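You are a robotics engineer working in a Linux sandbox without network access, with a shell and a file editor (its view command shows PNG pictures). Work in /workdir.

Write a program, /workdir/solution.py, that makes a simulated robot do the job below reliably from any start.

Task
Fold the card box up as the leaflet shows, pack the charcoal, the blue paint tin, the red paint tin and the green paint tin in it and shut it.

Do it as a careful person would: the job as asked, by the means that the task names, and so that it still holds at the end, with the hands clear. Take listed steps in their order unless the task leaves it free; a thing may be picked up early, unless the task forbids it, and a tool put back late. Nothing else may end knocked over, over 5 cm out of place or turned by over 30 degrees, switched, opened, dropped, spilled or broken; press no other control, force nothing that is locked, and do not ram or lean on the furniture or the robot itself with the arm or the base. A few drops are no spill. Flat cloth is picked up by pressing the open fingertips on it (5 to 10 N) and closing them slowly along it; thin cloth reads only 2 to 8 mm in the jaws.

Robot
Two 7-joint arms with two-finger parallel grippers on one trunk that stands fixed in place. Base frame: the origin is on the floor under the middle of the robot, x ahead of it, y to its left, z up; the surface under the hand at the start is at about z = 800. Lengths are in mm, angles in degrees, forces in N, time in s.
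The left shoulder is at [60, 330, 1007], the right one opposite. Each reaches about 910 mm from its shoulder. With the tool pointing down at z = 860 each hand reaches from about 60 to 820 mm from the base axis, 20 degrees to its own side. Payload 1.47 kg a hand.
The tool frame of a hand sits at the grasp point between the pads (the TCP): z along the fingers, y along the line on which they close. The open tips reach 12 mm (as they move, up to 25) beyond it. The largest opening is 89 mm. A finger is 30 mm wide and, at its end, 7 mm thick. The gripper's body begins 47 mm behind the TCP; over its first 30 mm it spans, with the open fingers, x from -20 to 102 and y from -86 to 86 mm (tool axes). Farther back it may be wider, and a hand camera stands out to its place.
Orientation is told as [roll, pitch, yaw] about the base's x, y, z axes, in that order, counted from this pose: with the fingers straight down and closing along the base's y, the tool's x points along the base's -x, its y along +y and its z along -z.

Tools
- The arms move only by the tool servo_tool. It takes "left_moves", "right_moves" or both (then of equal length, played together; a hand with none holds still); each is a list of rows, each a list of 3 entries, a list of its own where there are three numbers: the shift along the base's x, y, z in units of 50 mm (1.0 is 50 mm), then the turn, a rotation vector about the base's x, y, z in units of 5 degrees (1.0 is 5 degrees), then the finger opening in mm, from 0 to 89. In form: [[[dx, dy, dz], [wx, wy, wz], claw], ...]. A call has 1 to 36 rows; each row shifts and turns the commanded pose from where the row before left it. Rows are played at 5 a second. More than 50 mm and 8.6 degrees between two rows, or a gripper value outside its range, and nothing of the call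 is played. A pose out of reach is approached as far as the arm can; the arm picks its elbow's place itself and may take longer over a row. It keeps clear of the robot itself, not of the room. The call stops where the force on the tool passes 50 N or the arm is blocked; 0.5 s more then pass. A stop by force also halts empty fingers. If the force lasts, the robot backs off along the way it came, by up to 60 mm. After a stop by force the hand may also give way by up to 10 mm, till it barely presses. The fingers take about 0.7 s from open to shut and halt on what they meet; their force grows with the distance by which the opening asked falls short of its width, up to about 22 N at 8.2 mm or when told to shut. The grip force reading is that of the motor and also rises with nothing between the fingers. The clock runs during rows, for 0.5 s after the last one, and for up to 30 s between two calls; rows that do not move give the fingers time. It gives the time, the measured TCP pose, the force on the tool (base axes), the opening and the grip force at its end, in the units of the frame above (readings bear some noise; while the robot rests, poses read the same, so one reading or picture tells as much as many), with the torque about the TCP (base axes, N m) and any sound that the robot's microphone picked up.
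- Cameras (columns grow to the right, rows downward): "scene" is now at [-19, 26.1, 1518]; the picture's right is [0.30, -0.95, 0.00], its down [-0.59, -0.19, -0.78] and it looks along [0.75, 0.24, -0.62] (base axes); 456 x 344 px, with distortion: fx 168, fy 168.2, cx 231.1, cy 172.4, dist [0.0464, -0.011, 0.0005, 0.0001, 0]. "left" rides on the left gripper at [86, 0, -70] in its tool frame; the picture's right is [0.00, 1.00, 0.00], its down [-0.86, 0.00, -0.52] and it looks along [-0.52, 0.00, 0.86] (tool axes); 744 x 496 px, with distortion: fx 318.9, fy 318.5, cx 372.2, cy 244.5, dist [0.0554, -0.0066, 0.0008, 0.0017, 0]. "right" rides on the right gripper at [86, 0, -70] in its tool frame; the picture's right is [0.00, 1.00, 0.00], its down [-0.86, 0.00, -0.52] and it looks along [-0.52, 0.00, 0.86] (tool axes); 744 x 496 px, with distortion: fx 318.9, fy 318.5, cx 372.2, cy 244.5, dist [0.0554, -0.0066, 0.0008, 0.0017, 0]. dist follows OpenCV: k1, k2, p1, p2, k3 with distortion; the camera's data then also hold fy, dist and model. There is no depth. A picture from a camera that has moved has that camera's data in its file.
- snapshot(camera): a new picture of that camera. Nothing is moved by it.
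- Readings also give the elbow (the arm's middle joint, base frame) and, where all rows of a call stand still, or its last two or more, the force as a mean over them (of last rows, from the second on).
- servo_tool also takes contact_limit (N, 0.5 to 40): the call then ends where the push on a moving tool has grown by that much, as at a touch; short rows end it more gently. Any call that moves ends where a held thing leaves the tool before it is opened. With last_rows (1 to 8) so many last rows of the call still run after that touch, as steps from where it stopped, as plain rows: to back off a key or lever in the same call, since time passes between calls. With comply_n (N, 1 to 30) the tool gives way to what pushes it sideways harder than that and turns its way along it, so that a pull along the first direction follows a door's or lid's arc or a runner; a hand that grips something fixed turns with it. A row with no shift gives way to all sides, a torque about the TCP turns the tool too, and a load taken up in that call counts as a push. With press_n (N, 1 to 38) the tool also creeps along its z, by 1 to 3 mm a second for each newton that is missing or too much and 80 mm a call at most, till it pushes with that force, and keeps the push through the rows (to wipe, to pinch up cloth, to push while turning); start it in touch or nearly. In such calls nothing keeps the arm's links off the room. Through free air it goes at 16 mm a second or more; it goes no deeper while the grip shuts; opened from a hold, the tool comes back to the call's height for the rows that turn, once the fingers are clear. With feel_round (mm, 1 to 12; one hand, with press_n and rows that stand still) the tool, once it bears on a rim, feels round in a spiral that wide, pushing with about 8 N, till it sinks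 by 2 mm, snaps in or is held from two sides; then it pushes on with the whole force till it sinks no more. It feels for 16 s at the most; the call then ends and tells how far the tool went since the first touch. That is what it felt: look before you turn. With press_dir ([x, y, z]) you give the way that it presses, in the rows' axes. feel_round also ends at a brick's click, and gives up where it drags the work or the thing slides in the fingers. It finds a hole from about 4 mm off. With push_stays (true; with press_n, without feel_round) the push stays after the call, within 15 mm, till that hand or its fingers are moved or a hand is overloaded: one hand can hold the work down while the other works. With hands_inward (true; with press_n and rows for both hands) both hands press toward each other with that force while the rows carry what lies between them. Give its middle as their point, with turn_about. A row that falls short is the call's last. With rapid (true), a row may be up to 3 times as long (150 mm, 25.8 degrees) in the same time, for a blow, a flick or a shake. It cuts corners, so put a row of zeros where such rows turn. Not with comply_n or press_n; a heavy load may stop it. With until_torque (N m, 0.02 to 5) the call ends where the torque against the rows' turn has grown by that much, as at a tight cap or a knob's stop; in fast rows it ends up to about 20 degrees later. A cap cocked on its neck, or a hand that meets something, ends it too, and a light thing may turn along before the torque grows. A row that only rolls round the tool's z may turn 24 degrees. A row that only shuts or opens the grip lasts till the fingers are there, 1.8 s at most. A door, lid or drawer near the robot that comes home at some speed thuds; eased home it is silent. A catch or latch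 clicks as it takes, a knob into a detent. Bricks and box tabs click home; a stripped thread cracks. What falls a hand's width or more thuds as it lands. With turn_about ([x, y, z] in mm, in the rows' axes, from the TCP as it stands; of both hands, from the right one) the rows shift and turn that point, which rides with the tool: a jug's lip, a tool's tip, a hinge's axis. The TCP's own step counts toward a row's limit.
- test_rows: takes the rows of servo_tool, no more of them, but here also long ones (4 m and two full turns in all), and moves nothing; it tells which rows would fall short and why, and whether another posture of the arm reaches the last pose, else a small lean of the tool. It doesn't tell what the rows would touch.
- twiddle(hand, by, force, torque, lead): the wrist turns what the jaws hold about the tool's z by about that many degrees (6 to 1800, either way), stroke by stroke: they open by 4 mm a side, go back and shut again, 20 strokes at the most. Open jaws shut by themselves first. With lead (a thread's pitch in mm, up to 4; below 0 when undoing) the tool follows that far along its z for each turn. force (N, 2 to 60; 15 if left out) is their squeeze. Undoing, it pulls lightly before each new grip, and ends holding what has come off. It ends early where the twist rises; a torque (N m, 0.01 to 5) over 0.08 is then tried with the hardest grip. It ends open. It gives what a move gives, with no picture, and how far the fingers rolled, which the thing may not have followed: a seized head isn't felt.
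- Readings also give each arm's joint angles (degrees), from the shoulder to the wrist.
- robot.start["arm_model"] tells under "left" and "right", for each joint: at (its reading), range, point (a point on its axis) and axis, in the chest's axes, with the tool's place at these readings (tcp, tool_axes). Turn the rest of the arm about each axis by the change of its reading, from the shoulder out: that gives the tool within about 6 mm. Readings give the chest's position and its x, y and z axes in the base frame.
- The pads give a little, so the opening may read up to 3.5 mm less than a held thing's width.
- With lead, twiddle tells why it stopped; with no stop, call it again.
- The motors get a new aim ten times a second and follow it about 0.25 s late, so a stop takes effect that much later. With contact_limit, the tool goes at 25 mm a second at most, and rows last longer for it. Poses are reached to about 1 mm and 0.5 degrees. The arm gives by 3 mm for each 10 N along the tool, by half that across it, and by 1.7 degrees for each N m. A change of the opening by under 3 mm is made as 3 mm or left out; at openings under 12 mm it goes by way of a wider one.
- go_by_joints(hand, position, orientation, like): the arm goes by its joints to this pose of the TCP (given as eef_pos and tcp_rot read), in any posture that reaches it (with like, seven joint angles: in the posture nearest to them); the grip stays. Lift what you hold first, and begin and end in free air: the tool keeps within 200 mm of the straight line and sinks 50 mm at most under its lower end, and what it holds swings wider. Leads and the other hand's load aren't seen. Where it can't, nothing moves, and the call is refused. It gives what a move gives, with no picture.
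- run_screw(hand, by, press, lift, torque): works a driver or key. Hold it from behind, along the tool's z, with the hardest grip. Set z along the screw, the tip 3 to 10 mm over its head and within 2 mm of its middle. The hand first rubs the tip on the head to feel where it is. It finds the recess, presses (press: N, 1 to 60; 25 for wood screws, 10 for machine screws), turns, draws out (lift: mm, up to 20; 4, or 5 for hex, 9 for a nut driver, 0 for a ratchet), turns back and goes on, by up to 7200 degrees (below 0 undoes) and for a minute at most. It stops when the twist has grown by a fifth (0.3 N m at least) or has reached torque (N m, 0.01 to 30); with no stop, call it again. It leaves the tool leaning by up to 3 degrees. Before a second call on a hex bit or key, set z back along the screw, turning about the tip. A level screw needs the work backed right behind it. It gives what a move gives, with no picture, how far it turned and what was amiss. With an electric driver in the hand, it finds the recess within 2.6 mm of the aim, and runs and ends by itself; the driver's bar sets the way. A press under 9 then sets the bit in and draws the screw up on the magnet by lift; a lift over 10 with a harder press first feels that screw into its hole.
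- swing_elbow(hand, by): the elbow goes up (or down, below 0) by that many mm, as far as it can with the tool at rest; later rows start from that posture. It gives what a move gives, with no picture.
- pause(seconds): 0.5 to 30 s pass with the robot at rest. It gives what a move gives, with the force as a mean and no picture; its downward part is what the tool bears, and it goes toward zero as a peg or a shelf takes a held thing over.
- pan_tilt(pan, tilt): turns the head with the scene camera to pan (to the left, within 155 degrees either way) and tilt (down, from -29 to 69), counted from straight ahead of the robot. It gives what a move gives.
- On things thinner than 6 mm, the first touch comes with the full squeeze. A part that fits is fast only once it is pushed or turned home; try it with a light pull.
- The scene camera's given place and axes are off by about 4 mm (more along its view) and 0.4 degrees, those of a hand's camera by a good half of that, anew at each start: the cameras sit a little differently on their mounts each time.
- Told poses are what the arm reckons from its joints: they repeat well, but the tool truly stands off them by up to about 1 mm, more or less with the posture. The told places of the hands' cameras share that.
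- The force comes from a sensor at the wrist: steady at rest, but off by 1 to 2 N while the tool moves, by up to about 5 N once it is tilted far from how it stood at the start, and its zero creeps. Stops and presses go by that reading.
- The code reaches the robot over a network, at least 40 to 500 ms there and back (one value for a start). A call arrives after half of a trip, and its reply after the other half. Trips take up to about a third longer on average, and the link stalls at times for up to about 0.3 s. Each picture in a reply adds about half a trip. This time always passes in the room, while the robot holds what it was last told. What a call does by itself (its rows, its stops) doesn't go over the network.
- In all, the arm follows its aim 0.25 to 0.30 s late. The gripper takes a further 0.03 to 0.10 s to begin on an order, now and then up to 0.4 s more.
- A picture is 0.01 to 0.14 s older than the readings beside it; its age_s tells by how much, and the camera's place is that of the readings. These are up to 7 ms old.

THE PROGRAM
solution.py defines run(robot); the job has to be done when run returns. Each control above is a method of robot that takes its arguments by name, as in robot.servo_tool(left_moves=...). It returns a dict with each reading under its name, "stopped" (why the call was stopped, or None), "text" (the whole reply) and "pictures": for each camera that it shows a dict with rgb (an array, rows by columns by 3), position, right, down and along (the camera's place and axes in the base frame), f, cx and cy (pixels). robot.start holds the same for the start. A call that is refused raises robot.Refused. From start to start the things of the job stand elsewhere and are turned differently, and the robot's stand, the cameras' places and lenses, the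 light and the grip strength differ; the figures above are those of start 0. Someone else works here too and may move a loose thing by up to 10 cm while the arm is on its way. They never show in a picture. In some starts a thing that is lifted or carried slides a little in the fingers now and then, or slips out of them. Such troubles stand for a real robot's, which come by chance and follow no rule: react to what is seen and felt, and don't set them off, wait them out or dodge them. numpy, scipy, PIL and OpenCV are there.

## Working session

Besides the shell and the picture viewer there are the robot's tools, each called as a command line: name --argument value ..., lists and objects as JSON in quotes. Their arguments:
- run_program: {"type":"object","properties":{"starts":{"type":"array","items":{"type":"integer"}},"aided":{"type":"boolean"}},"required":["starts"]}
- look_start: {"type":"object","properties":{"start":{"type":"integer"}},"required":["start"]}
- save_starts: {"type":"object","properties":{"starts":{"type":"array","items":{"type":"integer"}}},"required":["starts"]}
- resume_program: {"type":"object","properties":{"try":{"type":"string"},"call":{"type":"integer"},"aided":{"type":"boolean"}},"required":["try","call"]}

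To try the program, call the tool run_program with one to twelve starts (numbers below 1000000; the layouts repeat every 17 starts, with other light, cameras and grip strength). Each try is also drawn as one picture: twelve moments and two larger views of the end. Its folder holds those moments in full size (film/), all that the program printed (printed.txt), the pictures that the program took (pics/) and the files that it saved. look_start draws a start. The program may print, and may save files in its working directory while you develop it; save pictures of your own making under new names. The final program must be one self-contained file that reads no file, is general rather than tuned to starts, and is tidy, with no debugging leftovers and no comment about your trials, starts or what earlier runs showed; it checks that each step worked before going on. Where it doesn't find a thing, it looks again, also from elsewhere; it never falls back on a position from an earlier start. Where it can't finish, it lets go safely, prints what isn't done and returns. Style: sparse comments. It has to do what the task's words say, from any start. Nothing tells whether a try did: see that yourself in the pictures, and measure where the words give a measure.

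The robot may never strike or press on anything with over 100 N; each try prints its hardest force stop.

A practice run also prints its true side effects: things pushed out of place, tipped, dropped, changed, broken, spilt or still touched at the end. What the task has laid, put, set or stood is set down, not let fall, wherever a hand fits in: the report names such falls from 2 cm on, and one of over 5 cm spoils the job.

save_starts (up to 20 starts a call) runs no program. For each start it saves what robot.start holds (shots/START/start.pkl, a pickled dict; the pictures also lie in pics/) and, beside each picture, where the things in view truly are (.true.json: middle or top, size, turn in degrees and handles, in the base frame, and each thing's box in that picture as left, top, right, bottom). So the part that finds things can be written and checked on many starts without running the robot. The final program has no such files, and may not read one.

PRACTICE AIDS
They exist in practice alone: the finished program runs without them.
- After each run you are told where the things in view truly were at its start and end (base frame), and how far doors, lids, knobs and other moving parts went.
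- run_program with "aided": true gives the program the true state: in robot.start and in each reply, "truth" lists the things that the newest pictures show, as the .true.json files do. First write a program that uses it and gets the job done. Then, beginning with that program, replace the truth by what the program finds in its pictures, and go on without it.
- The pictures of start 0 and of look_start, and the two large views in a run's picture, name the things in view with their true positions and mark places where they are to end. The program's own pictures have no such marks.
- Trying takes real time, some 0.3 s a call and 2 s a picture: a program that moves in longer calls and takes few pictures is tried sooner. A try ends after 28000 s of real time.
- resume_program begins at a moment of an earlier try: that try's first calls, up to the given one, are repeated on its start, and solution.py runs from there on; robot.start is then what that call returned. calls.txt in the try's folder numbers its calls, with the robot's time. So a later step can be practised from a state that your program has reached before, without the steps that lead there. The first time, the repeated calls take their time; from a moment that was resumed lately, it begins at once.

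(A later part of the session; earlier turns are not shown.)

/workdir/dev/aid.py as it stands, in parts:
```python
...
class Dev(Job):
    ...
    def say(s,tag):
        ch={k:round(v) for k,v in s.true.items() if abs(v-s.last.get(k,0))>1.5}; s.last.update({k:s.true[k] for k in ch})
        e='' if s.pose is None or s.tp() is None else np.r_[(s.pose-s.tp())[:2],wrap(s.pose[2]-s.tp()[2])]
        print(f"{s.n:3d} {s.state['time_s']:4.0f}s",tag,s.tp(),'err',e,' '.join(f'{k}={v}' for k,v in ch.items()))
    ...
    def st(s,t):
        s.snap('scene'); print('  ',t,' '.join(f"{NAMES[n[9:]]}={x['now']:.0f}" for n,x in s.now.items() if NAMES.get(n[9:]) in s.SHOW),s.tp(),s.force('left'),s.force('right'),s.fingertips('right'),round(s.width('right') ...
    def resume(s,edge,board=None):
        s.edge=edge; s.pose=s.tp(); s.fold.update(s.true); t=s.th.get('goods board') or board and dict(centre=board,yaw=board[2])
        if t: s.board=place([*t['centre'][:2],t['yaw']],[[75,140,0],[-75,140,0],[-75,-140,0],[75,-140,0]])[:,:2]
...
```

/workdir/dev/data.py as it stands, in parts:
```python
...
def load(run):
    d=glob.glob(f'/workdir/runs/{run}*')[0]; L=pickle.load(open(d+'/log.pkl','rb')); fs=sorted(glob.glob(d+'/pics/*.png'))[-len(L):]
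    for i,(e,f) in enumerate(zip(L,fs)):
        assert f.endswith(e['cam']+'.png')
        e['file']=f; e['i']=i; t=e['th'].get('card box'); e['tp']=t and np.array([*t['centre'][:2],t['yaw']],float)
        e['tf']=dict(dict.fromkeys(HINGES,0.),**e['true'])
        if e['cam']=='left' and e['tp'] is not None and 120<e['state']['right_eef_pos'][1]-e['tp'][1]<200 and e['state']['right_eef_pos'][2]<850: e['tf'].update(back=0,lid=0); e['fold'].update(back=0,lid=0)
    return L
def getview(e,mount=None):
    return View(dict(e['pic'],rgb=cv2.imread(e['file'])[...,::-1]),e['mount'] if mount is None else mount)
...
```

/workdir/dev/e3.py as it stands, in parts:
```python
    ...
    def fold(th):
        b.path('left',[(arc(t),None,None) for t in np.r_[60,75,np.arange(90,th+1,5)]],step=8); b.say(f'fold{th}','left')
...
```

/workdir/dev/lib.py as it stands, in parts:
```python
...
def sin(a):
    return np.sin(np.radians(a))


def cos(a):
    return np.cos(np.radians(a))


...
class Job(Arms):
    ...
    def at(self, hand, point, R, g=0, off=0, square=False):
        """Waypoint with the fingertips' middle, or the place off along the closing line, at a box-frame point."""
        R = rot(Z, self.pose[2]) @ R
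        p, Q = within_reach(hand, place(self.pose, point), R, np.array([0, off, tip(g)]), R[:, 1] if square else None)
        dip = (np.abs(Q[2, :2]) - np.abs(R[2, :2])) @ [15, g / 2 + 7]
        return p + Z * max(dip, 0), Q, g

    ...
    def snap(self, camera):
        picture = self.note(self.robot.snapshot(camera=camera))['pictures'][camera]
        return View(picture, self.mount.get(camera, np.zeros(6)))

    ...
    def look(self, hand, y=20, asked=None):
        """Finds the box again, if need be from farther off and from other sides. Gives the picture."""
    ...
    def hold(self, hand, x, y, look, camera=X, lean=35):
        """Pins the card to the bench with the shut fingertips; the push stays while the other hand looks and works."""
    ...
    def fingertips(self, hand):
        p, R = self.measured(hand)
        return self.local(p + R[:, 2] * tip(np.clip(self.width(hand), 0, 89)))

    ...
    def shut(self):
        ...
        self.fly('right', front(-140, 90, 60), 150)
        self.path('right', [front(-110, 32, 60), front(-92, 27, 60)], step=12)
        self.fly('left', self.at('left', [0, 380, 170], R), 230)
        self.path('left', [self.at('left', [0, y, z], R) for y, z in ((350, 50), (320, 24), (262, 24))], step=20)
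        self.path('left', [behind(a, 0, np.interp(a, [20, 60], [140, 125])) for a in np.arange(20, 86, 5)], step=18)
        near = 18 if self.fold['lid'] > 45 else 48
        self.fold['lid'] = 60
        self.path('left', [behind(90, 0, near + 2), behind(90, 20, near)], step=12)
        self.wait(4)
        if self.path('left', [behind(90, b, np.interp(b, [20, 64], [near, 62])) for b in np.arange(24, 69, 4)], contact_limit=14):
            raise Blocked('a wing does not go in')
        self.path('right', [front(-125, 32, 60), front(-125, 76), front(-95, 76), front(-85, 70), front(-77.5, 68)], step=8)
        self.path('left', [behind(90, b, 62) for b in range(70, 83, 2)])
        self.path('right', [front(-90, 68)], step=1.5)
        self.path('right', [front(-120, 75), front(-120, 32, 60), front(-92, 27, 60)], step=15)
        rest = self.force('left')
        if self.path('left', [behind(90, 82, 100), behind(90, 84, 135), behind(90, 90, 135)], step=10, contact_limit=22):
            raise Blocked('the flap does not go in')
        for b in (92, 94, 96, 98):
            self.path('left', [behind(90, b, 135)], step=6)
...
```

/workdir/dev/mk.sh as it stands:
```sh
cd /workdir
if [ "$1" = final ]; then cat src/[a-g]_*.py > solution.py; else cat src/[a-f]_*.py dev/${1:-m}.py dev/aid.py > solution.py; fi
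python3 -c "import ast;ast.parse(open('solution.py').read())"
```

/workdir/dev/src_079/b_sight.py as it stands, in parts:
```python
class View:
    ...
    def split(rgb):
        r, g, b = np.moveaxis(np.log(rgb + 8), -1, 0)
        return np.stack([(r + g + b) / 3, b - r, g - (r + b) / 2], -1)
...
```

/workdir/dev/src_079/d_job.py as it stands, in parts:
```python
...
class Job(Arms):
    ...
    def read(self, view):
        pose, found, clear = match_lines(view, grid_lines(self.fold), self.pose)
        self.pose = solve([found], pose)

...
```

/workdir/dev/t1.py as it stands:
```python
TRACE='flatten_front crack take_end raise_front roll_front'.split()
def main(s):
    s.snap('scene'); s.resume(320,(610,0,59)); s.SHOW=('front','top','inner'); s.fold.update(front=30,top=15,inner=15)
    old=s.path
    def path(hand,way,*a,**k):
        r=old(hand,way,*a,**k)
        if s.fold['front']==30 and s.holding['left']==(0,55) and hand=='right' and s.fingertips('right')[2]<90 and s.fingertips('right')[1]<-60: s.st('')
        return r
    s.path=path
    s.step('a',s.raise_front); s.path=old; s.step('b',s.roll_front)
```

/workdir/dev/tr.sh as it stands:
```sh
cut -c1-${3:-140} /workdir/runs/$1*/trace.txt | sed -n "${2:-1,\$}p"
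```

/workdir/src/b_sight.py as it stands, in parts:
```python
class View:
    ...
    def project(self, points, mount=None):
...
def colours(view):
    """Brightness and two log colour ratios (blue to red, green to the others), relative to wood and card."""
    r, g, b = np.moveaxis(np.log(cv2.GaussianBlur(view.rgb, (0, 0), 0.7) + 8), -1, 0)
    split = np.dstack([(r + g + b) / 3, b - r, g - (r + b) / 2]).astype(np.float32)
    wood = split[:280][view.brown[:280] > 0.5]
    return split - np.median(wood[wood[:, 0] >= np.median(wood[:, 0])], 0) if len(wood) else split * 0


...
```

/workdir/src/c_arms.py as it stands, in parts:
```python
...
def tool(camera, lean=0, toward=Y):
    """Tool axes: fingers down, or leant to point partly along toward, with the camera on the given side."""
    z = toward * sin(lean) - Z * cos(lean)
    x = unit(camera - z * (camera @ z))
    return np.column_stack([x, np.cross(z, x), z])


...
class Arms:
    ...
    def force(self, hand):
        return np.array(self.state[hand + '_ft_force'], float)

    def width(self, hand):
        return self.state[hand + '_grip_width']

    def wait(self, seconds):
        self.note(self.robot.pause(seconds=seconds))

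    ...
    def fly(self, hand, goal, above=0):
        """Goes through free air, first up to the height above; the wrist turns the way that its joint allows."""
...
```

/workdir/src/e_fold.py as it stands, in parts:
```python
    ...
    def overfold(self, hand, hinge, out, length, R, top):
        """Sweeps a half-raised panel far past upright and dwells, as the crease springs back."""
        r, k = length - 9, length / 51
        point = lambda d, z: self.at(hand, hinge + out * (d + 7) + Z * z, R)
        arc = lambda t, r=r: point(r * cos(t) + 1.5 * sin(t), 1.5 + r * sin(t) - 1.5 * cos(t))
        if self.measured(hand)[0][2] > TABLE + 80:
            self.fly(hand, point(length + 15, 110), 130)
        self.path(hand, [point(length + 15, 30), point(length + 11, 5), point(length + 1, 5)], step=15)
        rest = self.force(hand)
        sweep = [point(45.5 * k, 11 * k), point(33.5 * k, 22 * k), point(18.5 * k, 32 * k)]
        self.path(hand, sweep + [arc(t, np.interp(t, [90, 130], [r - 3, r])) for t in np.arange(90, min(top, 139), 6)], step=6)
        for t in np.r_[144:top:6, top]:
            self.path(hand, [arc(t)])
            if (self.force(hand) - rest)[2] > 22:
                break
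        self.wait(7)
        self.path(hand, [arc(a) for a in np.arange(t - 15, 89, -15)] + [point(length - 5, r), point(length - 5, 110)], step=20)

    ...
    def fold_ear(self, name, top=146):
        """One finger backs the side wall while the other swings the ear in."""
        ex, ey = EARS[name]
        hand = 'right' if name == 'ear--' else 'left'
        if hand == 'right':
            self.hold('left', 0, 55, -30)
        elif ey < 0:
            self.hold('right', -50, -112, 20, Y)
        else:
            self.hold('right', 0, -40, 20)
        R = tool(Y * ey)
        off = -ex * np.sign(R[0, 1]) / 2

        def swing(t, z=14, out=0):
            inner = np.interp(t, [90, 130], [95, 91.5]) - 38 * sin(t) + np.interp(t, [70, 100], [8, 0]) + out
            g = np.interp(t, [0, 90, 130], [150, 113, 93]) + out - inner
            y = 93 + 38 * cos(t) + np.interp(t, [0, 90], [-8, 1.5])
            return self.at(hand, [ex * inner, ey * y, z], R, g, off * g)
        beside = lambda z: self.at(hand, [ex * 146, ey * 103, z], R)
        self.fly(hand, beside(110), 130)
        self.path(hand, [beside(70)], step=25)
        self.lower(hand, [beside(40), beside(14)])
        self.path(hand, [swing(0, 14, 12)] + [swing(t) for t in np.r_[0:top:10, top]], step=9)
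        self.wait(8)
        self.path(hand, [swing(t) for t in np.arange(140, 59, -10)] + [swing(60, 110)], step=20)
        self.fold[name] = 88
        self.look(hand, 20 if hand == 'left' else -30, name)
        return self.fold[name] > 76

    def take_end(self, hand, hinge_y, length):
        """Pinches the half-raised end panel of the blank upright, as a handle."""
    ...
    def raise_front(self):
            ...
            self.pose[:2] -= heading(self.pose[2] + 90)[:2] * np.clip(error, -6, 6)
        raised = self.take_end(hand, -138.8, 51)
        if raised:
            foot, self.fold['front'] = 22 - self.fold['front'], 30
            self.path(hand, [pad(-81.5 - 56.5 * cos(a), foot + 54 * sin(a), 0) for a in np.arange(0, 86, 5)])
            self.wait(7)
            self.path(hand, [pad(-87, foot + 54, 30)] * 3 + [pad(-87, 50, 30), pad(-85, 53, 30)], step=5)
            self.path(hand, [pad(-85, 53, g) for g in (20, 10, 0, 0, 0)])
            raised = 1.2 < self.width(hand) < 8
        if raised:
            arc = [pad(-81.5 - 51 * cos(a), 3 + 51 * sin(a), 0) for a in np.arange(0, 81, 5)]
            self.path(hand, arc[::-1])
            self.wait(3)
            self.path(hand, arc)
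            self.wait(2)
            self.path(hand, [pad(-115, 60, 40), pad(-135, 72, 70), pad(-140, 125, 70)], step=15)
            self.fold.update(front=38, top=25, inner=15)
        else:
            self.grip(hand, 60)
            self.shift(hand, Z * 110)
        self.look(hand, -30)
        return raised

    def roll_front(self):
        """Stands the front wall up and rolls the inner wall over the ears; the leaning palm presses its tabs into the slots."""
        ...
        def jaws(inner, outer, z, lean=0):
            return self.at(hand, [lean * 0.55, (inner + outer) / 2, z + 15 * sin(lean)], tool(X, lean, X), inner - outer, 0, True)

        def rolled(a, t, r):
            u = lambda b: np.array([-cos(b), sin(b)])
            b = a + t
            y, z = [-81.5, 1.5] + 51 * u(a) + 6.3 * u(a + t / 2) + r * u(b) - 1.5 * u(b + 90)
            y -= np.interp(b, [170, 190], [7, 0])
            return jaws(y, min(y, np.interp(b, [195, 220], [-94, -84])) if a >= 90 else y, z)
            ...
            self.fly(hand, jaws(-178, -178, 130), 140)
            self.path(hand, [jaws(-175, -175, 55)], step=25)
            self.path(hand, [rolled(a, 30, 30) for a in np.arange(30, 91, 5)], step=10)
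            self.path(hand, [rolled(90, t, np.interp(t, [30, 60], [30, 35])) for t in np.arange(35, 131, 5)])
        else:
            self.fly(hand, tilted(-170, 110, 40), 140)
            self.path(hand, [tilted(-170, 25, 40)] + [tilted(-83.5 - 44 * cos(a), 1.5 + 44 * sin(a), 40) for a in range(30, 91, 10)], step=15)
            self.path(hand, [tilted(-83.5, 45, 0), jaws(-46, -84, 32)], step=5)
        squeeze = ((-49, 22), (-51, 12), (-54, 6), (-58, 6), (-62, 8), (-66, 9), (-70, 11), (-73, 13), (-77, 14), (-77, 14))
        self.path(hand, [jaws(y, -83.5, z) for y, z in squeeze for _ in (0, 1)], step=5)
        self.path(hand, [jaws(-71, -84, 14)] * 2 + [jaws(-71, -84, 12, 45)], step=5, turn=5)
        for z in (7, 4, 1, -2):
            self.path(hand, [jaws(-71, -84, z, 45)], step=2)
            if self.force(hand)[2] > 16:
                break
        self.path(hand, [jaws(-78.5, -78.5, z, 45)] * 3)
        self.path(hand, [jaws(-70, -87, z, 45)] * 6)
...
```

```bash
cd /workdir
python3 - <<'E'
import pickle
L=pickle.load(open('/workdir/runs/083_start17/log.pkl','rb'))
m={e['cam']:[round(float(x),2) for x in e['mount']] for e in L}
open('/workdir/dev/t1.py','w').write(f'''TRACE='take_end roll_front'.split()
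def main(s):
    s.mount={{k:np.array(v) for k,v in {m}.items()}}
'''+'''    s.snap('scene'); s.resume(320,(610,0,59)); s.pose=np.array([441.7,349.9,-1.5]); s.SHOW=('front','top','inner'); s.holding['left']=(0,55)
    hand, R = 'right', tool(X)
    pad = lambda y, z, g: s.at(hand, [0, y, z], R, g, g / 2, True)
    s.take_end(hand, -138.8, 51)
    s.path(hand, [pad(-81.5 - 56.5 * cos(a), 22 + 54 * sin(a), 0) for a in np.arange(0, 86, 5)]); s.wait(7)
    s.path(hand, [pad(-87, 76, 30)] * 3 + [pad(-87, 50, 30), pad(-85, 52, 30)], step=5); s.st('beside')
    s.path(hand, [pad(-85, 52, g) for g in (20, 10, 0, 0, 0)]); s.st('grip')
    arc = [pad(-81.5 - 51 * cos(a), 3 + 50 * sin(a), 0) for a in np.arange(0, 81, 5)]
    s.path(hand, arc[::-1]); s.st('bottom'); s.wait(3); s.st('3 s')
    for y in (-128,-124,-120,-116):
        s.path(hand,[pad(y,2,0)]*6); s.st(str(y))
        if s.force(hand)[1]<-27: break
    s.wait(4); s.st('4 s')
    s.path(hand, arc); s.st('up'); s.wait(2)
    s.path(hand, [pad(-115, 60, 40), pad(-135, 72, 70), pad(-140, 125, 70)], step=15); s.st('free')
    s.fold.update(front=38, top=25, inner=15); s.look(hand,-30)
    old=s.path
    def path(hand,way,*a,**k):
        r=old(hand,way,*a,**k)
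        if s.fingertips('right')[2]<62: s.st('')
        return r
    s.path=path
    s.roll_front()
''')
E
sh dev/mk.sh t1; cat dev/g2.py dev/data.py
```

```text
import sys,time; sys.path.insert(0,'dev')
from data import *
from multiprocessing import Pool
cv2.setNumThreads(1)
EDGE=[320,420,320,470,320,320,270,270,370,420,470,420,320,420,370,370,420]
def one(run):
    out=[]; L=load(run); b=[e['th']['goods board'] for e in L if 'goods board' in e['th']]
    if not b: return out
    b=b[-1]; board=place([*b['centre'][:2],b['yaw']],[[75,140,0],[-75,140,0],[-75,-140,0],[75,-140,0]])[:,:2]
    for e in L:
        if e['cam']!='right' or not(e['i']==5 or e['tf']['back']>20) or e['tf']['lid']>30: continue
        v=getview(e)
        if 0:
            f=find_board(v); print(run,'board',None if f is None else np.linalg.norm(f[:,None]-board,axis=2).min(1))
        def support(xy):
            if cv2.pointPolygonTest(board.astype(np.float32),tuple(map(float,xy)),False)>0: return 809
            return 803 if np.all(np.abs(xy-e['tp'][:2])<[92,82]) else 800
        for name in SEATS:
            n=name if name=='charcoal' else name+' paint tin'
            t=time.time(); th=see_thing(v,name,support,EDGE[int(run.split('start')[1])%17]); t=time.time()-t
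            tr=e['now'].get(n) or e['th'].get(n)
            if tr is None: continue
            p=v.project(np.array(tr['centre'],float)); inview=np.linalg.norm((v.eye-tr['centre'])[:2])<200 and 90<p[0]<654 and 60<p[1]<270 and n in e['now']
            out.append((run,e['i'],name,inview,th and th.centre-tr['centre'],th and (round(float(th.miss),2),int(not th.sure),round(wrap(2*(bearing(th.axes[:,0])-tr['yaw']))/2,1) if name=='charcoal' else 0),t,p))
    return out
with Pool(2) as P: R=sum(P.map(one,sys.argv[1:] or ['059_start3','059_start6','059_start8','059_start10','079_start1','079_start7','079_start10']),[])
for run,i,name,inview,err,q,t,p in R:
    if (err is None and inview) or (err is not None and (np.abs(err).max()>2.5 or q[1] or abs(q[2])>3)): print(run,i,name,inview,err,q and np.array(q),p.round())
for name in SEATS:
    E=np.array([[*r[4],*r[5]] for r in R if r[2]==name and r[3] and r[4] is not None]); print(name,len(E),np.median(E,0),np.percentile(np.abs(E),90,0))
print(np.mean([r[6] for r in R]))
import glob,pickle,cv2,numpy as np,sys
G={}
exec(''.join(open(f).read() for f in sorted(glob.glob('/workdir/src/[a-d]*.py'))),G)
globals().update({k:v for k,v in G.items() if not k.startswith('__')})
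np.set_printoptions(precision=1, suppress=True, linewidth=200)
def load(run):
    d=glob.glob(f'/workdir/runs/{run}*')[0]; L=pickle.load(open(d+'/log.pkl','rb')); fs=sorted(glob.glob(d+'/pics/*.png'))[-len(L):]
    for i,(e,f) in enumerate(zip(L,fs)):
        assert f.endswith(e['cam']+'.png')
        e['file']=f; e['i']=i; t=e['th'].get('card box'); e['tp']=t and np.array([*t['centre'][:2],t['yaw']],float)
        e['tf']=dict(dict.fromkeys(HINGES,0.),**e['true'])
        if e['cam']=='left' and e['tp'] is not None and 120<e['state']['right_eef_pos'][1]-e['tp'][1]<200 and e['state']['right_eef_pos'][2]<850: e['tf'].update(back=0,lid=0); e['fold'].update(back=0,lid=0)
    return L
def getview(e,mount=None):
    return View(dict(e['pic'],rgb=cv2.imread(e['file'])[...,::-1]),e['mount'] if mount is None else mount)
def draw(v,pose,lines,col,im,s=2):
    for l in lines:
        p=v.project(place(pose,l))*s+(s-1)/2; cv2.line(im,tuple(np.round(p[0]*16).astype(int)),tuple(np.round(p[1]*16).astype(int)),col,1,cv2.LINE_AA,4)
def canvas(v,s=2): return cv2.resize(v.rgb[...,::-1].astype(np.uint8),None,fx=s,fy=s,interpolation=cv2.INTER_CUBIC)
```

resume_program --try "083_start17" --call 167 --aided true

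```text
start 17: the program ran to its end; ended at 517 s after 66 calls; force stops 0; side effects: paint parcel is still touched; picture: runs/087_start17/film.png
truly, at the start (base frame, mm): card box middle [488.0, 346.0, 801.0], turned -11.0 degrees; charcoal middle [700.0, -52.0, 819.0], turned 57.0 degrees; card box inside top [488.0, 348.0, 803.0], turned -11.0 degrees; blue paint tin middle [518.0, 38.0, 819.0], turned 44.0 degrees; red paint tin middle [610.0, 57.0, 819.0], turned 59.0 degrees; green paint tin middle [618.0, -36.0, 819.0], turned 74.0 degrees; tube tray middle [410.0, -500.0, 815.0], turned 90.0 degrees; paint tube middle [506.0, -543.0, 812.0], turned 84.0 degrees; paint tube middle [554.0, -543.0, 812.0], turned 95.0 degrees; paint tube middle [602.0, -543.0, 812.0], turned 84.0 degrees; paint tube middle [650.0, -543.0, 812.0], turned 96.0 degrees; card box left front ear middle [353.0, 264.0, 801.0], turned to -0.0 degrees (shut 90.0, open 0.0); card box left side middle [373.0, 369.0, 801.0], turned to 0.0 degrees (shut 90.0, open 0.0); card box front wall middle [467.0, 241.0, 801.0], turned to -0.0 degrees (shut 90.0, open 0.0); card box wall top middle [462.0, 213.0, 801.0], turned to -0.0 degrees (shut 90.0, open 0.0); card box inner wall middle [456.0, 185.0, 801.0], turned to -0.0 degrees (shut 90.0, open 0.0)
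truly, at the end (base frame, mm): card box middle [442.0, 351.0, 801.0], turned -1.0 degrees; charcoal middle [700.0, -52.0, 819.0], turned 57.0 degrees; card box inside top [442.0, 353.0, 803.0], turned -1.0 degrees; blue paint tin middle [518.0, 38.0, 819.0], turned 44.0 degrees; red paint tin middle [610.0, 57.0, 819.0], turned 59.0 degrees; green paint tin middle [618.0, -36.0, 819.0], turned 74.0 degrees; card box back wall middle [444.0, 458.0, 801.0], turned to 0.0 degrees (shut 90.0, open 0.0); card box right back ear middle [508.0, 429.0, 828.0], turned to 87.1 degrees (shut 90.0, open 0.0); card box left back ear middle [380.0, 432.0, 828.0], turned to 86.8 degrees (shut 90.0, open 0.0); card box right side middle [535.0, 349.0, 827.0], turned to 87.6 degrees (shut 90.0, open 0.0); card box left side middle [350.0, 353.0, 827.0], turned to 88.5 degrees (shut 90.0, open 0.0); card box lid middle [446.0, 560.0, 802.0], turned to -0.0 degrees (shut 90.0, open 0.0); card box right front ear middle [504.0, 271.0, 828.0], turned to 88.2 degrees (shut 90.0, open 0.0); card box left front ear middle [378.0, 273.0, 828.0], turned to 87.4 degrees (shut 90.0, open 0.0); card box right lid wing middle [553.0, 561.0, 802.0], turned to 0.0 degrees (shut 90.0, open 0.0); card box left lid wing middle [339.0, 565.0, 802.0], turned to 0.1 degrees (shut 90.0, open 0.0)
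truly, parts that move: card box left front ear turns from 90 (shut) to 0 (open) degrees: -0 at the start, -0 to 88.9 on the way, 87.4 at the end; card box left side turns from 90 (shut) to 0 (open) degrees: 0 at the start, 0 to 88.5 on the way, 88.5 at the end; card box front wall turns from 90 (shut) to 0 (open) degrees: -0 at the start, -0.1 to 82.3 on the way, 11.3 at the end; card box wall top turns from 90 (shut) to 0 (open) degrees: -0 at the start, -0.3 to 14.7 on the way, 3.5 at the end; card box inner wall turns from 90 (shut) to 0 (open) degrees: -0 at the start, -0 to 129.4 on the way, 74.6 at the end; card box back wall turns from 90 (shut) to 0 (open) degrees: 0 at the start, 0 to 0 on the way, 0 at the end; card box right back ear turns from 90 (shut) to 0 (open) degrees: 87.2 at the start, 87.1 to 87.2 on the way, 87.1 at the end; card box left back ear turns from 90 (shut) to 0 (open) degrees: 86.8 at the start, 86.8 to 86.8 on the way, 86.8 at the end
 66  516s roll_front  FALSE [442. 351.  -1.] err [ 1.4  1.7 -0.2] inner=75 top=4 front=11
```

```bash
cd /workdir; sh dev/tr.sh 087 '1,40' 150 | sed 's/\] \[[^]]*\] \[/] [/'
```

```text
  4  421s take_end right [442. 350.  -1.] err [-0.3 -0.1 -0.5] ear++=87 ear-+=87 inner=76 top=13 side+=88 side-=88 ear--=88 ear+-=88
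   beside inner=67 top=14 front=71 [442. 350.  -1.] [-0.6 -3.7 14.1] [  1.3 -71.2  66.5] 32.4
   grip inner=77 top=15 front=50 [442. 350.  -1.] [-2.2 -7.9 13.2] [  0.9 -88.3  62.1] 22.8
   bottom inner=111 top=0 front=-0 [442. 350.  -1.] [-2.8  1.4 33.4] [   0.5 -123.9   31. ] 9.3
   3 s inner=112 top=0 front=-0 [442. 350.  -1.] [-2.7  1.6 33.2] [   0.5 -123.9   30.9] 9.3
   -128 inner=116 top=0 front=-0 [442. 350.  -1.] [-4.2 -1.4 34. ] [   0.4 -121.    29.3] 10.8
   -124 inner=119 front=-0 top=0 [442. 350.  -1.] [-4.8 -3.9 33.5] [   0.4 -119.3   28.3] 11.7
   -120 inner=124 front=-0 top=0 [442. 350.  -1.] [-4.8 -4.6 32.2] [   0.4 -116.4   26.8] 12.9
   -116 inner=129 front=-0 top=0 [442. 350.  -1.] [-4.6 -5.6 30.6] [   0.4 -113.7   25.4] 14.1
   4 s inner=129 front=-0 top=0 [442. 350.  -1.] [-4.4 -5.3 30.3] [   0.4 -113.6   25.3] 14.1
   up inner=96 top=7 front=35 [442. 351.  -1.] [ -2.6 -14.4   9.9] [  0.7 -98.4  56.5] 15.3
   free inner=76 top=4 front=21 [442. 351.  -1.] [ 0.1 -0.2 -0.1] [  -0.5 -105.1  126.5] 69.9
    inner=76 top=4 front=21 [442. 351.  -1.] [ 0.  -0.5 -0.1] [  -0.6 -174.9   55.5] 0.0
    front=21 inner=76 top=4 [442. 351.  -1.] [ 0.  -0.2  0.1] [ -0.7 -66.4  36.5] 36.0
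    front=18 inner=76 top=4 [442. 351.  -1.] [ 0.  -0.3  0. ] [ -0.5 -80.7  15.3] 5.7
    front=14 inner=75 top=4 [442. 351.  -1.] [-0.3  0.3 -0.1] [ 24.4 -77.8  21.8] 12.9
    front=14 inner=75 top=4 [442. 351.  -1.] [-0.2 -0.1  0.3] [ 24.5 -77.7  17.4] 12.9
    front=14 top=4 inner=75 [442. 351.  -1.] [0.6 0.4 2.1] [ 24.3 -77.7  15.6] 12.9
    front=12 top=4 inner=75 [442. 351.  -1.] [ 0.2 -0.8  5.9] [ 24.2 -77.6  15.1] 12.9
    front=9 top=4 inner=75 [442. 351.  -1.] [-0.9 -3.   9.7] [ 24.2 -77.7  14.8] 13.2
    front=11 top=4 inner=75 [442. 351.  -1.] [-0.4 -1.5  9.4] [ 23.9 -77.4  14.3] 3.3
    front=10 top=4 inner=75 [442. 351.  -1.] [-0.4  0.7  8.2] [ 23.6 -76.3  14.6] 16.8
    inner=75 front=11 top=4 [442. 351.  -1.] [ 0.1 -0.2  0.3] [ -0.8 -76.7  61.6] 0.0
    inner=75 front=11 top=4 [442. 351.  -1.] [ 0.1 -0.2  0.3] [ -0.8 -77.3  53.8] 0.0
    inner=75 front=11 top=4 [442. 351.  -1.] [-0.1 -0.3  0.3] [ -1.4 -77.   49. ] 0.0
    front=11 inner=75 top=4 [442. 351.  -1.] [ 0.  -0.5  0.1] [ -1.  -77.2  45.4] 0.0
    front=11 inner=75 top=4 [442. 351.  -1.] [-0.1 -0.2  0. ] [ -1.2 -77.4  42.5] 0.0
 66  516s roll_front  FALSE [442. 351.  -1.] err [ 1.4  1.7 -0.2] inner=75 top=4 front=11
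```

```bash
cd /workdir
python3 - <<'E'
s=open('/workdir/dev/t1.py').read()
a=s.index("    s.path(hand, [pad(-87, 76, 30)]"); b=s.index("    arc = [")
s=s[:a].replace('s.wait(7)','s.wait(4)')+'''    s.path(hand, [pad(-88, 77, 30)] * 2 + [pad(-124, 72, 58)], step=9); s.st('out')
    s.path(hand, [pad(-124, 33, 58)], step=9); s.st('down')
    s.path(hand, [pad(-108, 39, 54), pad(-91, 45, 46), pad(-91, 52.5, 44)], step=9); s.st('beside')
    s.path(hand, [pad(-91, 52.5, g) for g in (30, 20, 10, 0, 0, 0)]); s.st('grip')
'''+s[b:]
open('/workdir/dev/t1.py','w').write(s)
E
sh dev/mk.sh t1
cat > dev/g4.py <<'E'
import sys; sys.path.insert(0,'dev')
from data import *
L=load('083_start31'); ims=[]
for i in (39,41,43):
    e=L[i]; v=getview(e); p=v.project(np.array(e['th']['blue paint tin']['centre'],float)).astype(int)
    c=colours(v)[p[1]-35:p[1]+35,p[0]-35:p[0]+35]; rgb=v.rgb[p[1]-35:p[1]+35,p[0]-35:p[0]+35,::-1]
    g=lambda a:np.dstack([np.clip(a,0,1)*255]*3)
    ims.append(np.hstack([rgb,g(c[...,1]/1.6),g(c[...,1]>0.9),g(c[...,2]<0),g(c[...,2]*2+.5)]))
    print(np.percentile(c[...,1],[50,90,95,99]),np.percentile(c[...,2][c[...,1]>0.9],[5,50,95])*100,np.percentile(c[...,2][(c[...,1]>0.4)&(c[...,1]<.7)],[5,50,95])*100)
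cv2.imwrite('dev/s.png',cv2.resize(np.vstack(ims).astype(np.uint8),None,fx=2.5,fy=2.5,interpolation=cv2.INTER_NEAREST))
E
python3 dev/g4.py
```

```text
[0.4 0.8 1.  1.4] [-12.4 -10.2  -7.6] [-7.7 -2.3 -1.3]
[0.5 0.6 0.8 1.6] [-15.1 -12.8  -9.5] [-9.2 -4.7 -3.8]
[0.5 0.9 1.2 1.5] [-14.5 -11.9  -9.5] [-8.  -4.  -2.9]
```

View /workdir/dev/s.png

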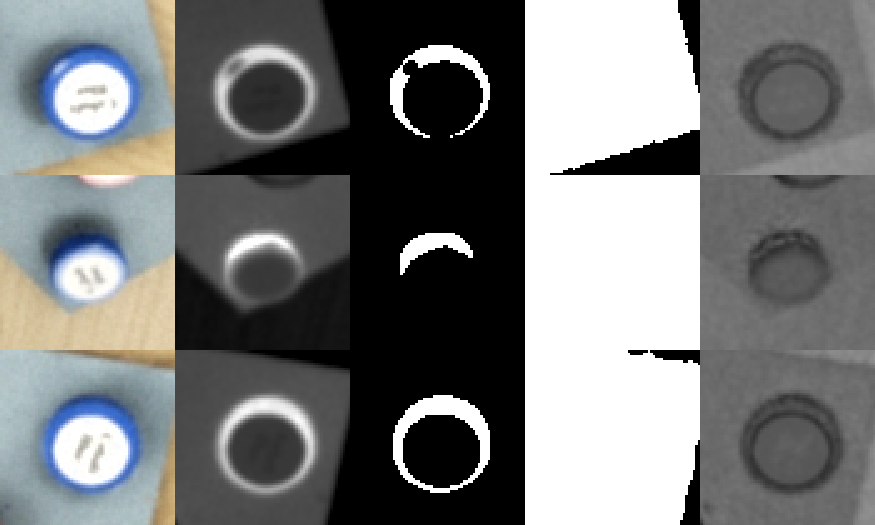

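resume_program --try "083_start17" --call 167 --aided true

```text
start 17: the program ran to its end; ended at 516 s after 69 calls; force stops 0; side effects: paint parcel is still touched; picture: runs/088_start17/film.png
truly, at the start (base frame, mm): card box middle [488.0, 346.0, 801.0], turned -11.0 degrees; charcoal middle [700.0, -52.0, 819.0], turned 57.0 degrees; card box inside top [488.0, 348.0, 803.0], turned -11.0 degrees; blue paint tin middle [518.0, 38.0, 819.0], turned 44.0 degrees; red paint tin middle [610.0, 57.0, 819.0], turned 59.0 degrees; green paint tin middle [618.0, -36.0, 819.0], turned 74.0 degrees; tube tray middle [410.0, -500.0, 815.0], turned 90.0 degrees; paint tube middle [506.0, -543.0, 812.0], turned 84.0 degrees; paint tube middle [554.0, -543.0, 812.0], turned 95.0 degrees; paint tube middle [602.0, -543.0, 812.0], turned 84.0 degrees; paint tube middle [650.0, -543.0, 812.0], turned 96.0 degrees; card box left front ear middle [353.0, 264.0, 801.0], turned to -0.0 degrees (shut 90.0, open 0.0); card box left side middle [373.0, 369.0, 801.0], turned to 0.0 degrees (shut 90.0, open 0.0); card box front wall middle [467.0, 241.0, 801.0], turned to -0.0 degrees (shut 90.0, open 0.0); card box wall top middle [462.0, 213.0, 801.0], turned to -0.0 degrees (shut 90.0, open 0.0); card box inner wall middle [456.0, 185.0, 801.0], turned to -0.0 degrees (shut 90.0, open 0.0)
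truly, at the end (base frame, mm): card box middle [442.0, 352.0, 801.0], turned -1.0 degrees; charcoal middle [700.0, -52.0, 819.0], turned 57.0 degrees; card box inside top [442.0, 353.0, 803.0], turned -1.0 degrees; blue paint tin middle [518.0, 38.0, 819.0], turned 44.0 degrees; red paint tin middle [610.0, 57.0, 819.0], turned 59.0 degrees; green paint tin middle [618.0, -36.0, 819.0], turned 74.0 degrees; card box back wall middle [444.0, 459.0, 802.0], turned to 0.0 degrees (shut 90.0, open 0.0); card box right back ear middle [509.0, 430.0, 829.0], turned to 87.1 degrees (shut 90.0, open 0.0); card box left back ear middle [380.0, 433.0, 828.0], turned to 86.8 degrees (shut 90.0, open 0.0); card box right side middle [535.0, 349.0, 827.0], turned to 86.2 degrees (shut 90.0, open 0.0); card box left side middle [350.0, 354.0, 827.0], turned to 88.6 degrees (shut 90.0, open 0.0); card box lid middle [447.0, 561.0, 802.0], turned to -0.0 degrees (shut 90.0, open 0.0); card box right front ear middle [504.0, 271.0, 829.0], turned to 88.2 degrees (shut 90.0, open 0.0); card box left front ear middle [377.0, 274.0, 828.0], turned to 87.6 degrees (shut 90.0, open 0.0); card box right lid wing middle [554.0, 562.0, 802.0], turned to 0.0 degrees (shut 90.0, open 0.0); card box left lid wing middle [340.0, 567.0, 802.0], turned to 0.1 degrees (shut 90.0, open 0.0)
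truly, parts that move: card box left front ear turns from 90 (shut) to 0 (open) degrees: -0 at the start, -0 to 88.9 on the way, 87.6 at the end; card box left side turns from 90 (shut) to 0 (open) degrees: 0 at the start, 0 to 88.6 on the way, 88.6 at the end; card box front wall turns from 90 (shut) to 0 (open) degrees: -0 at the start, -0 to 82.1 on the way, 20.5 at the end; card box wall top turns from 90 (shut) to 0 (open) degrees: -0 at the start, -0.3 to 76.7 on the way, 38 at the end; card box inner wall turns from 90 (shut) to 0 (open) degrees: -0 at the start, -0.8 to 76.4 on the way, 19 at the end; card box back wall turns from 90 (shut) to 0 (open) degrees: 0 at the start, 0 to 0.2 on the way, 0 at the end; card box right back ear turns from 90 (shut) to 0 (open) degrees: 87.2 at the start, 87.1 to 87.2 on the way, 87.1 at the end; card box left back ear turns from 90 (shut) to 0 (open) degrees: 86.8 at the start, 86.8 to 86.8 on the way, 86.8 at the end
 69  516s roll_front  FALSE [442. 352.  -1.] err [ 0.7  2.2 -0.5] inner=19 top=38 side+=86 front=20
```

```bash
cd /workdir; sh dev/tr.sh 088 '1,40' 150 | sed 's/\] \[[^]]*\] \[/] [/'
```

```text
  4  421s take_end right [442. 350.  -1.] err [-0.3 -0.1 -0.5] ear++=87 ear-+=87 inner=76 top=13 side+=88 side-=88 ear--=88 ear+-=88
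   out inner=33 top=4 front=48 [442. 350.  -1.] [-0.1 -0.3 -0.3] [ -0.1 -94.9  72.7] 57.9
   down top=5 inner=35 front=48 [442. 350.  -1.] [ 0.  -0.8  0.5] [  0.1 -95.3  33.3] 57.9
   beside inner=31 top=4 front=81 [442. 350.  -1.] [ 0.1 -1.6  0.4] [  0.1 -69.7  55.4] 43.2
   grip inner=4 top=7 front=79 [442. 350.  -1.] [-0.6 -0.6  0.2] [  0.4 -90.6  52.7] 3.3
   bottom inner=26 top=64 front=2 [442. 350.  -1.] [-0.9 -1.9  5.3] [   0.4 -133.7    5.4] 4.5
   3 s inner=26 top=66 front=1 [442. 350.  -1.] [-0.5 -1.3  4.8] [   0.4 -133.7    4.8] 4.5
   -128 inner=24 top=69 front=-0 [442. 350.  -1.] [ -4.7 -12.5   8.7] [   0.9 -133.4    3.6] 4.5
   -124 inner=23 top=70 front=-0 [442. 351.  -1.] [ -5.7 -18.7  10.9] [   1.4 -132.5    3.6] 4.5
   -120 inner=21 top=73 front=-0 [443. 353.  -1.] [ -5.5 -21.7  11.7] [   3.  -130.3    3.9] 4.5
   -116 inner=18 top=76 front=-0 [444. 356.   0.] [ -4.9 -25.2  12.7] [   3.9 -127.8    3.9] 3.9
   4 s inner=16 top=77 front=-0 [444. 356.   0.] [ -3.6 -22.   11.5] [   4.  -127.     3.9] 3.9
   up inner=-1 top=19 front=72 [442. 353.  -1.] [-0.4 -4.3  0.7] [  0.2 -93.3  52.6] 3.3
   free inner=14 top=34 front=31 [442. 353.  -1.] [ 0.1 -0.2  0.1] [   0.1 -105.4  126.1] 69.9
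    inner=14 top=34 front=31 [442. 353.  -1.] [-0.1 -0.1  0. ] [  -0.3 -175.    54.1] 0.0
    front=31 inner=22 top=41 [442. 352.  -1.] [-0.3 -0.3  0.1] [  0.6 -66.4  36.4] 35.7
    front=25 top=38 inner=20 [442. 352.  -1.] [ 0.1 -0.3  0. ] [  0.8 -80.8  14.8] 6.9
    front=25 top=38 inner=20 [442. 352.  -1.] [-0.2 -0.1  0.1] [ 25.9 -76.9  22.8] 12.9
    front=25 top=38 inner=20 [442. 352.  -1.] [0.2 0.3 0.4] [ 25.5 -77.4  16.9] 12.9
    front=24 top=38 inner=20 [442. 352.  -1.] [ 0.2 -0.3  3.2] [ 25.3 -77.4  16.3] 12.9
    front=20 top=38 inner=20 [442. 352.  -1.] [-0.3 -1.1  6. ] [ 25.4 -77.2  15.1] 12.9
    front=19 top=38 inner=20 [442. 352.  -1.] [-0.7 -0.9  8.9] [ 25.5 -76.9  14.8] 12.9
    front=20 top=38 inner=20 [442. 352.  -1.] [-1.  -1.3  9.1] [ 25.3 -77.1  14.4] 3.3
    front=20 top=38 inner=20 [442. 352.  -1.] [-0.9  0.6  8.3] [ 25.  -75.8  14.5] 17.1
    inner=19 front=20 top=38 [442. 352.  -1.] [ 0.1 -0.2  0.2] [ -0.2 -77.3  54.2] 0.0
    inner=19 front=20 top=38 [442. 352.  -1.] [ 0.  -0.4  0.1] [  0.6 -77.6  49.7] 0.0
    front=20 inner=19 top=38 [442. 352.  -1.] [ 0.  -0.1  0. ] [ -0.1 -77.1  45. ] 0.0
    front=20 inner=19 top=38 [442. 352.  -1.] [ 0.2 -0.4  0.2] [  0.7 -77.4  41.9] 0.0
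 69  516s roll_front  FALSE [442. 352.  -1.] err [ 0.7  2.2 -0.5] inner=19 top=38 side+=86 front=20
```

```bash
cd /workdir; grep -n "" runs/088_start17/calls.txt | sed -n '200,210p' | tr '\n' ';'
python3 - <<'E'
s=open('/workdir/dev/t1.py').read()
a=s.index("    hand, R = 'right'")
s=s[:a].replace('441.7,349.9,-1.5','442,353,-1.2')+'''    s.fold.update(front=38, top=25, inner=15); s.look('right',-30); s.say('x')
    old=s.path
    def path(hand,way,*a,**k):
        if len(way) in (13,20) and way[0][2]==0 and not hasattr(s,'done'):
            for i in range(0,len(way),3): old(hand,way[i:i+3],*a,**k); s.st(f'{i}')
            if len(way)==20: raise SystemError
        else: return old(hand,way,*a,**k)
    s.path=path
    s.roll_front()
'''
open('/workdir/dev/t1.py','w').write(s)
E
sh dev/mk.sh t1
```

```text
200:200 470.0 s snapshot;201:201 471.4 s servo_tool;202:202 471.5 s snapshot;203:203 473.9 s servo_tool;204:204 475.4 s servo_tool;205:205 475.6 s snapshot;206:206 479.9 s servo_tool;207:207 484.8 s servo_tool;208:208 484.9 s snapshot;209:209 490.7 s servo_tool;210:210 490.9 s snapshot;
```

resume_program --try "088_start17" --call 202 --aided true

```text
start 17: the program ran to its end; ended at 519 s after 32 calls; force stops 0; side effects: paint parcel is still touched; picture: runs/089_start17/film.png
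truly, at the start (base frame, mm): card box middle [488.0, 346.0, 801.0], turned -11.0 degrees; charcoal middle [700.0, -52.0, 819.0], turned 57.0 degrees; card box inside top [488.0, 348.0, 803.0], turned -11.0 degrees; blue paint tin middle [518.0, 38.0, 819.0], turned 44.0 degrees; red paint tin middle [610.0, 57.0, 819.0], turned 59.0 degrees; green paint tin middle [618.0, -36.0, 819.0], turned 74.0 degrees; tube tray middle [410.0, -500.0, 815.0], turned 90.0 degrees; paint tube middle [506.0, -543.0, 812.0], turned 84.0 degrees; paint tube middle [554.0, -543.0, 812.0], turned 95.0 degrees; paint tube middle [602.0, -543.0, 812.0], turned 84.0 degrees; paint tube middle [650.0, -543.0, 812.0], turned 96.0 degrees; card box left front ear middle [353.0, 264.0, 801.0], turned to -0.0 degrees (shut 90.0, open 0.0); card box left side middle [373.0, 369.0, 801.0], turned to 0.0 degrees (shut 90.0, open 0.0); card box front wall middle [467.0, 241.0, 801.0], turned to -0.0 degrees (shut 90.0, open 0.0); card box wall top middle [462.0, 213.0, 801.0], turned to -0.0 degrees (shut 90.0, open 0.0); card box inner wall middle [456.0, 185.0, 801.0], turned to -0.0 degrees (shut 90.0, open 0.0)
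truly, at the end (base frame, mm): card box middle [442.0, 352.0, 801.0], turned -1.0 degrees; charcoal middle [700.0, -52.0, 819.0], turned 57.0 degrees; card box inside top [442.0, 353.0, 803.0], turned -1.0 degrees; blue paint tin middle [518.0, 38.0, 819.0], turned 44.0 degrees; red paint tin middle [610.0, 57.0, 819.0], turned 59.0 degrees; green paint tin middle [618.0, -36.0, 819.0], turned 74.0 degrees; card box back wall middle [444.0, 459.0, 802.0], turned to 0.0 degrees (shut 90.0, open 0.0); card box right back ear middle [508.0, 430.0, 829.0], turned to 87.1 degrees (shut 90.0, open 0.0); card box left back ear middle [380.0, 433.0, 828.0], turned to 86.8 degrees (shut 90.0, open 0.0); card box right side middle [535.0, 349.0, 827.0], turned to 86.8 degrees (shut 90.0, open 0.0); card box left side middle [350.0, 354.0, 827.0], turned to 88.4 degrees (shut 90.0, open 0.0); card box lid middle [447.0, 561.0, 802.0], turned to -0.0 degrees (shut 90.0, open 0.0); card box right front ear middle [504.0, 271.0, 829.0], turned to 88.2 degrees (shut 90.0, open 0.0); card box left front ear middle [377.0, 273.0, 828.0], turned to 86.1 degrees (shut 90.0, open 0.0); card box right lid wing middle [554.0, 561.0, 802.0], turned to 0.0 degrees (shut 90.0, open 0.0); card box left lid wing middle [340.0, 566.0, 802.0], turned to 0.1 degrees (shut 90.0, open 0.0)
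truly, parts that move: card box left front ear turns from 90 (shut) to 0 (open) degrees: -0 at the start, -0 to 88.9 on the way, 86.1 at the end; card box left side turns from 90 (shut) to 0 (open) degrees: 0 at the start, 0 to 88.4 on the way, 88.4 at the end; card box front wall turns from 90 (shut) to 0 (open) degrees: -0 at the start, -0 to 82.1 on the way, 20.4 at the end; card box wall top turns from 90 (shut) to 0 (open) degrees: -0 at the start, -0.3 to 76.7 on the way, 37.3 at the end; card box inner wall turns from 90 (shut) to 0 (open) degrees: -0 at the start, -0.8 to 76.4 on the way, 18.5 at the end; card box back wall turns from 90 (shut) to 0 (open) degrees: 0 at the start, 0 to 0.2 on the way, 0 at the end; card box right back ear turns from 90 (shut) to 0 (open) degrees: 87.2 at the start, 87.1 to 87.2 on the way, 87.1 at the end; card box left back ear turns from 90 (shut) to 0 (open) degrees: 86.8 at the start, 86.8 to 86.8 on the way, 86.8 at the end
 32  519s roll_front  FALSE [442. 352.  -1.] err [ 1.1  0.8 -0.4] ear--=86 inner=18 top=37 front=20
```

```bash
cd /workdir; sh dev/tr.sh 089 '1,14' 150 | sed 's/\] \[[^]]*\] \[/] [/'
```

```text
  3  473s x [442. 353.  -1.] err [ 0.9  1.5 -0.5] ear++=87 ear-+=87 side+=88 side-=88 ear+-=88 ear--=88
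   0 inner=18 top=38 front=33 [442. 353.  -1.] [ 0.2 -0.5 -0.1] [  -0.7 -143.    65.6] 0.0
   3 inner=22 top=43 front=42 [442. 353.  -1.] [ 0.1 -0.8 -0.1] [  -1.4 -123.7   78.9] 0.0
   6 inner=26 top=47 front=47 [442. 352.  -1.] [-0.4 -0.7  0.7] [  -0.2 -102.5   85.7] 0.0
   9 inner=22 top=41 front=31 [442. 352.  -1.] [0.2 0.  0.1] [ -0.1 -80.7  88.9] 0.0
   12 inner=22 top=41 front=31 [442. 352.  -1.] [ 0.  -0.3  0.2] [ -0.2 -83.9  87. ] 20.7
 32  519s roll_front  FALSE [442. 352.  -1.] err [ 1.1  0.8 -0.4] ear--=86 inner=18 top=37 front=20
```

```bash
cd /workdir
python3 - <<'E'
def sub(f,a,b):
    s=open(f).read(); assert s.count(a)==1,(f,a,s.count(a)); open(f,'w').write(s.replace(a,b))
s=open('src/e_fold.py').read()
a=s.index("\n        def rolled(a, t, r):"); b=s.index("        squeeze = (")
s=s[:a]+"""        self.hold('left', 0, 55, -30)
        self.fly(hand, tilted(-205, 110, 40), 140)
        self.path(hand, [tilted(-205, 48, 40), tilted(-145, 38, 40)], step=15)
        self.path(hand, [tilted(-83.5 - 44 * cos(a), 1.5 + 44 * sin(a), 40) for a in range(40, 91, 10)], step=8)
        self.path(hand, [tilted(-83.5, 45, 0), jaws(-46, -84, 32)], step=5)
"""+s[b:]
a=s.index("            self.wait(7)\n            self.path(hand, [pad(-87, foot"); b=s.index("            raised = 1.2 < self.width(hand) < 8")
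s=s[:a]+"""            self.wait(4)
            self.path(hand, [pad(-88, foot + 55, 30)] * 2 + [pad(*way) for way in ((-124, 72, 58), (-124, 33, 58), (-108, 39, 54), (-91, 45, 46))], step=9)
            self.path(hand, [pad(-91, 52.5, g) for g in (44, 44, 30, 20, 10, 0, 0, 0)])
"""+s[b:]
open('src/e_fold.py','w').write(s)
sub('src/e_fold.py',"""3 + 51 * sin(a), 0) for a in np.arange(0, 81, 5)]
            self.path(hand, arc[::-1])
            self.wait(3)
""","""3 + 50 * sin(a), 0) for a in np.arange(0, 81, 5)]
            self.path(hand, arc[::-1])
            rest = self.force(hand)
            for y in (-129, -126, -123, -120, -117):
                self.path(hand, [pad(y, 2, 0)] * 2)
                if np.linalg.norm(self.force(hand) - rest) > 21:
                    break
            self.wait(6)
""")
sub('src/e_fold.py',"self.fold.update(front=38, top=25, inner=15)","self.fold.update(front=33, top=33, inner=14)")
s=open('/workdir/dev/t1.py').read()
a=s.index("    def path(")
s=s[:a]+'''    def path(hand,way,*a,**k):
        if len(way)==6 and way[0][2]==44 and k.get('step')==8:
            for i in range(0,len(way),2): old(hand,way[i:i+2],*a,**k); s.st(f'{i}')
        else:
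            r=old(hand,way,*a,**k)
            if s.fingertips('right')[2]<62: s.st('')
            return r
    s.path=path
    s.roll_front()
'''
open('/workdir/dev/t1.py','w').write(s)
E
sh dev/mk.sh t1
```

```text
(no output)
```

resume_program --try "088_start17" --call 202 --aided true

```text
start 17: the program ran to its end; ended at 518 s after 43 calls; force stops 0; side effects: paint parcel is still touched; picture: runs/090_start17/film.png
truly, at the start (base frame, mm): card box middle [488.0, 346.0, 801.0], turned -11.0 degrees; charcoal middle [700.0, -52.0, 819.0], turned 57.0 degrees; card box inside top [488.0, 348.0, 803.0], turned -11.0 degrees; blue paint tin middle [518.0, 38.0, 819.0], turned 44.0 degrees; red paint tin middle [610.0, 57.0, 819.0], turned 59.0 degrees; green paint tin middle [618.0, -36.0, 819.0], turned 74.0 degrees; tube tray middle [410.0, -500.0, 815.0], turned 90.0 degrees; paint tube middle [506.0, -543.0, 812.0], turned 84.0 degrees; paint tube middle [554.0, -543.0, 812.0], turned 95.0 degrees; paint tube middle [602.0, -543.0, 812.0], turned 84.0 degrees; paint tube middle [650.0, -543.0, 812.0], turned 96.0 degrees; card box left front ear middle [353.0, 264.0, 801.0], turned to -0.0 degrees (shut 90.0, open 0.0); card box left side middle [373.0, 369.0, 801.0], turned to 0.0 degrees (shut 90.0, open 0.0); card box front wall middle [467.0, 241.0, 801.0], turned to -0.0 degrees (shut 90.0, open 0.0); card box wall top middle [462.0, 213.0, 801.0], turned to -0.0 degrees (shut 90.0, open 0.0); card box inner wall middle [456.0, 185.0, 801.0], turned to -0.0 degrees (shut 90.0, open 0.0)
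truly, at the end (base frame, mm): card box middle [443.0, 352.0, 801.0], turned -1.0 degrees; charcoal middle [700.0, -52.0, 819.0], turned 57.0 degrees; card box inside top [443.0, 354.0, 803.0], turned -1.0 degrees; blue paint tin middle [518.0, 38.0, 819.0], turned 44.0 degrees; red paint tin middle [610.0, 57.0, 819.0], turned 59.0 degrees; green paint tin middle [618.0, -36.0, 819.0], turned 74.0 degrees; card box back wall middle [444.0, 460.0, 802.0], turned to 0.0 degrees (shut 90.0, open 0.0); card box right back ear middle [507.0, 431.0, 827.0], turned to 87.1 degrees (shut 90.0, open 0.0); card box left back ear middle [381.0, 433.0, 827.0], turned to 86.7 degrees (shut 90.0, open 0.0); card box right side middle [534.0, 351.0, 827.0], turned to 89.5 degrees (shut 90.0, open 0.0); card box left side middle [351.0, 354.0, 827.0], turned to 89.5 degrees (shut 90.0, open 0.0); card box lid middle [446.0, 562.0, 802.0], turned to -0.0 degrees (shut 90.0, open 0.0); card box inner wall middle [441.0, 278.0, 828.0], turned to 96.7 degrees (shut 90.0, open 0.0); card box wall top middle [441.0, 274.0, 853.0], turned to 82.4 degrees (shut 90.0, open 0.0); card box front wall middle [441.0, 271.0, 827.0], turned to 89.5 degrees (shut 90.0, open 0.0); card box right front ear middle [504.0, 273.0, 827.0], turned to 89.6 degrees (shut 90.0, open 0.0)
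truly, parts that move: card box left front ear turns from 90 (shut) to 0 (open) degrees: -0 at the start, -0 to 90.1 on the way, 89.6 at the end; card box left side turns from 90 (shut) to 0 (open) degrees: 0 at the start, 0 to 89.5 on the way, 89.5 at the end; card box front wall turns from 90 (shut) to 0 (open) degrees: -0 at the start, -0 to 90.5 on the way, 89.5 at the end; card box wall top turns from 90 (shut) to 0 (open) degrees: -0 at the start, -0 to 82.4 on the way, 82.4 at the end; card box inner wall turns from 90 (shut) to 0 (open) degrees: -0 at the start, -0 to 109.2 on the way, 96.7 at the end; card box back wall turns from 90 (shut) to 0 (open) degrees: 0 at the start, 0 to 0 on the way, 0 at the end; card box right back ear turns from 90 (shut) to 0 (open) degrees: 87.1 at the start, 87.1 to 87.1 on the way, 87.1 at the end; card box left back ear turns from 90 (shut) to 0 (open) degrees: 86.8 at the start, 86.7 to 86.8 on the way, 86.7 at the end
```

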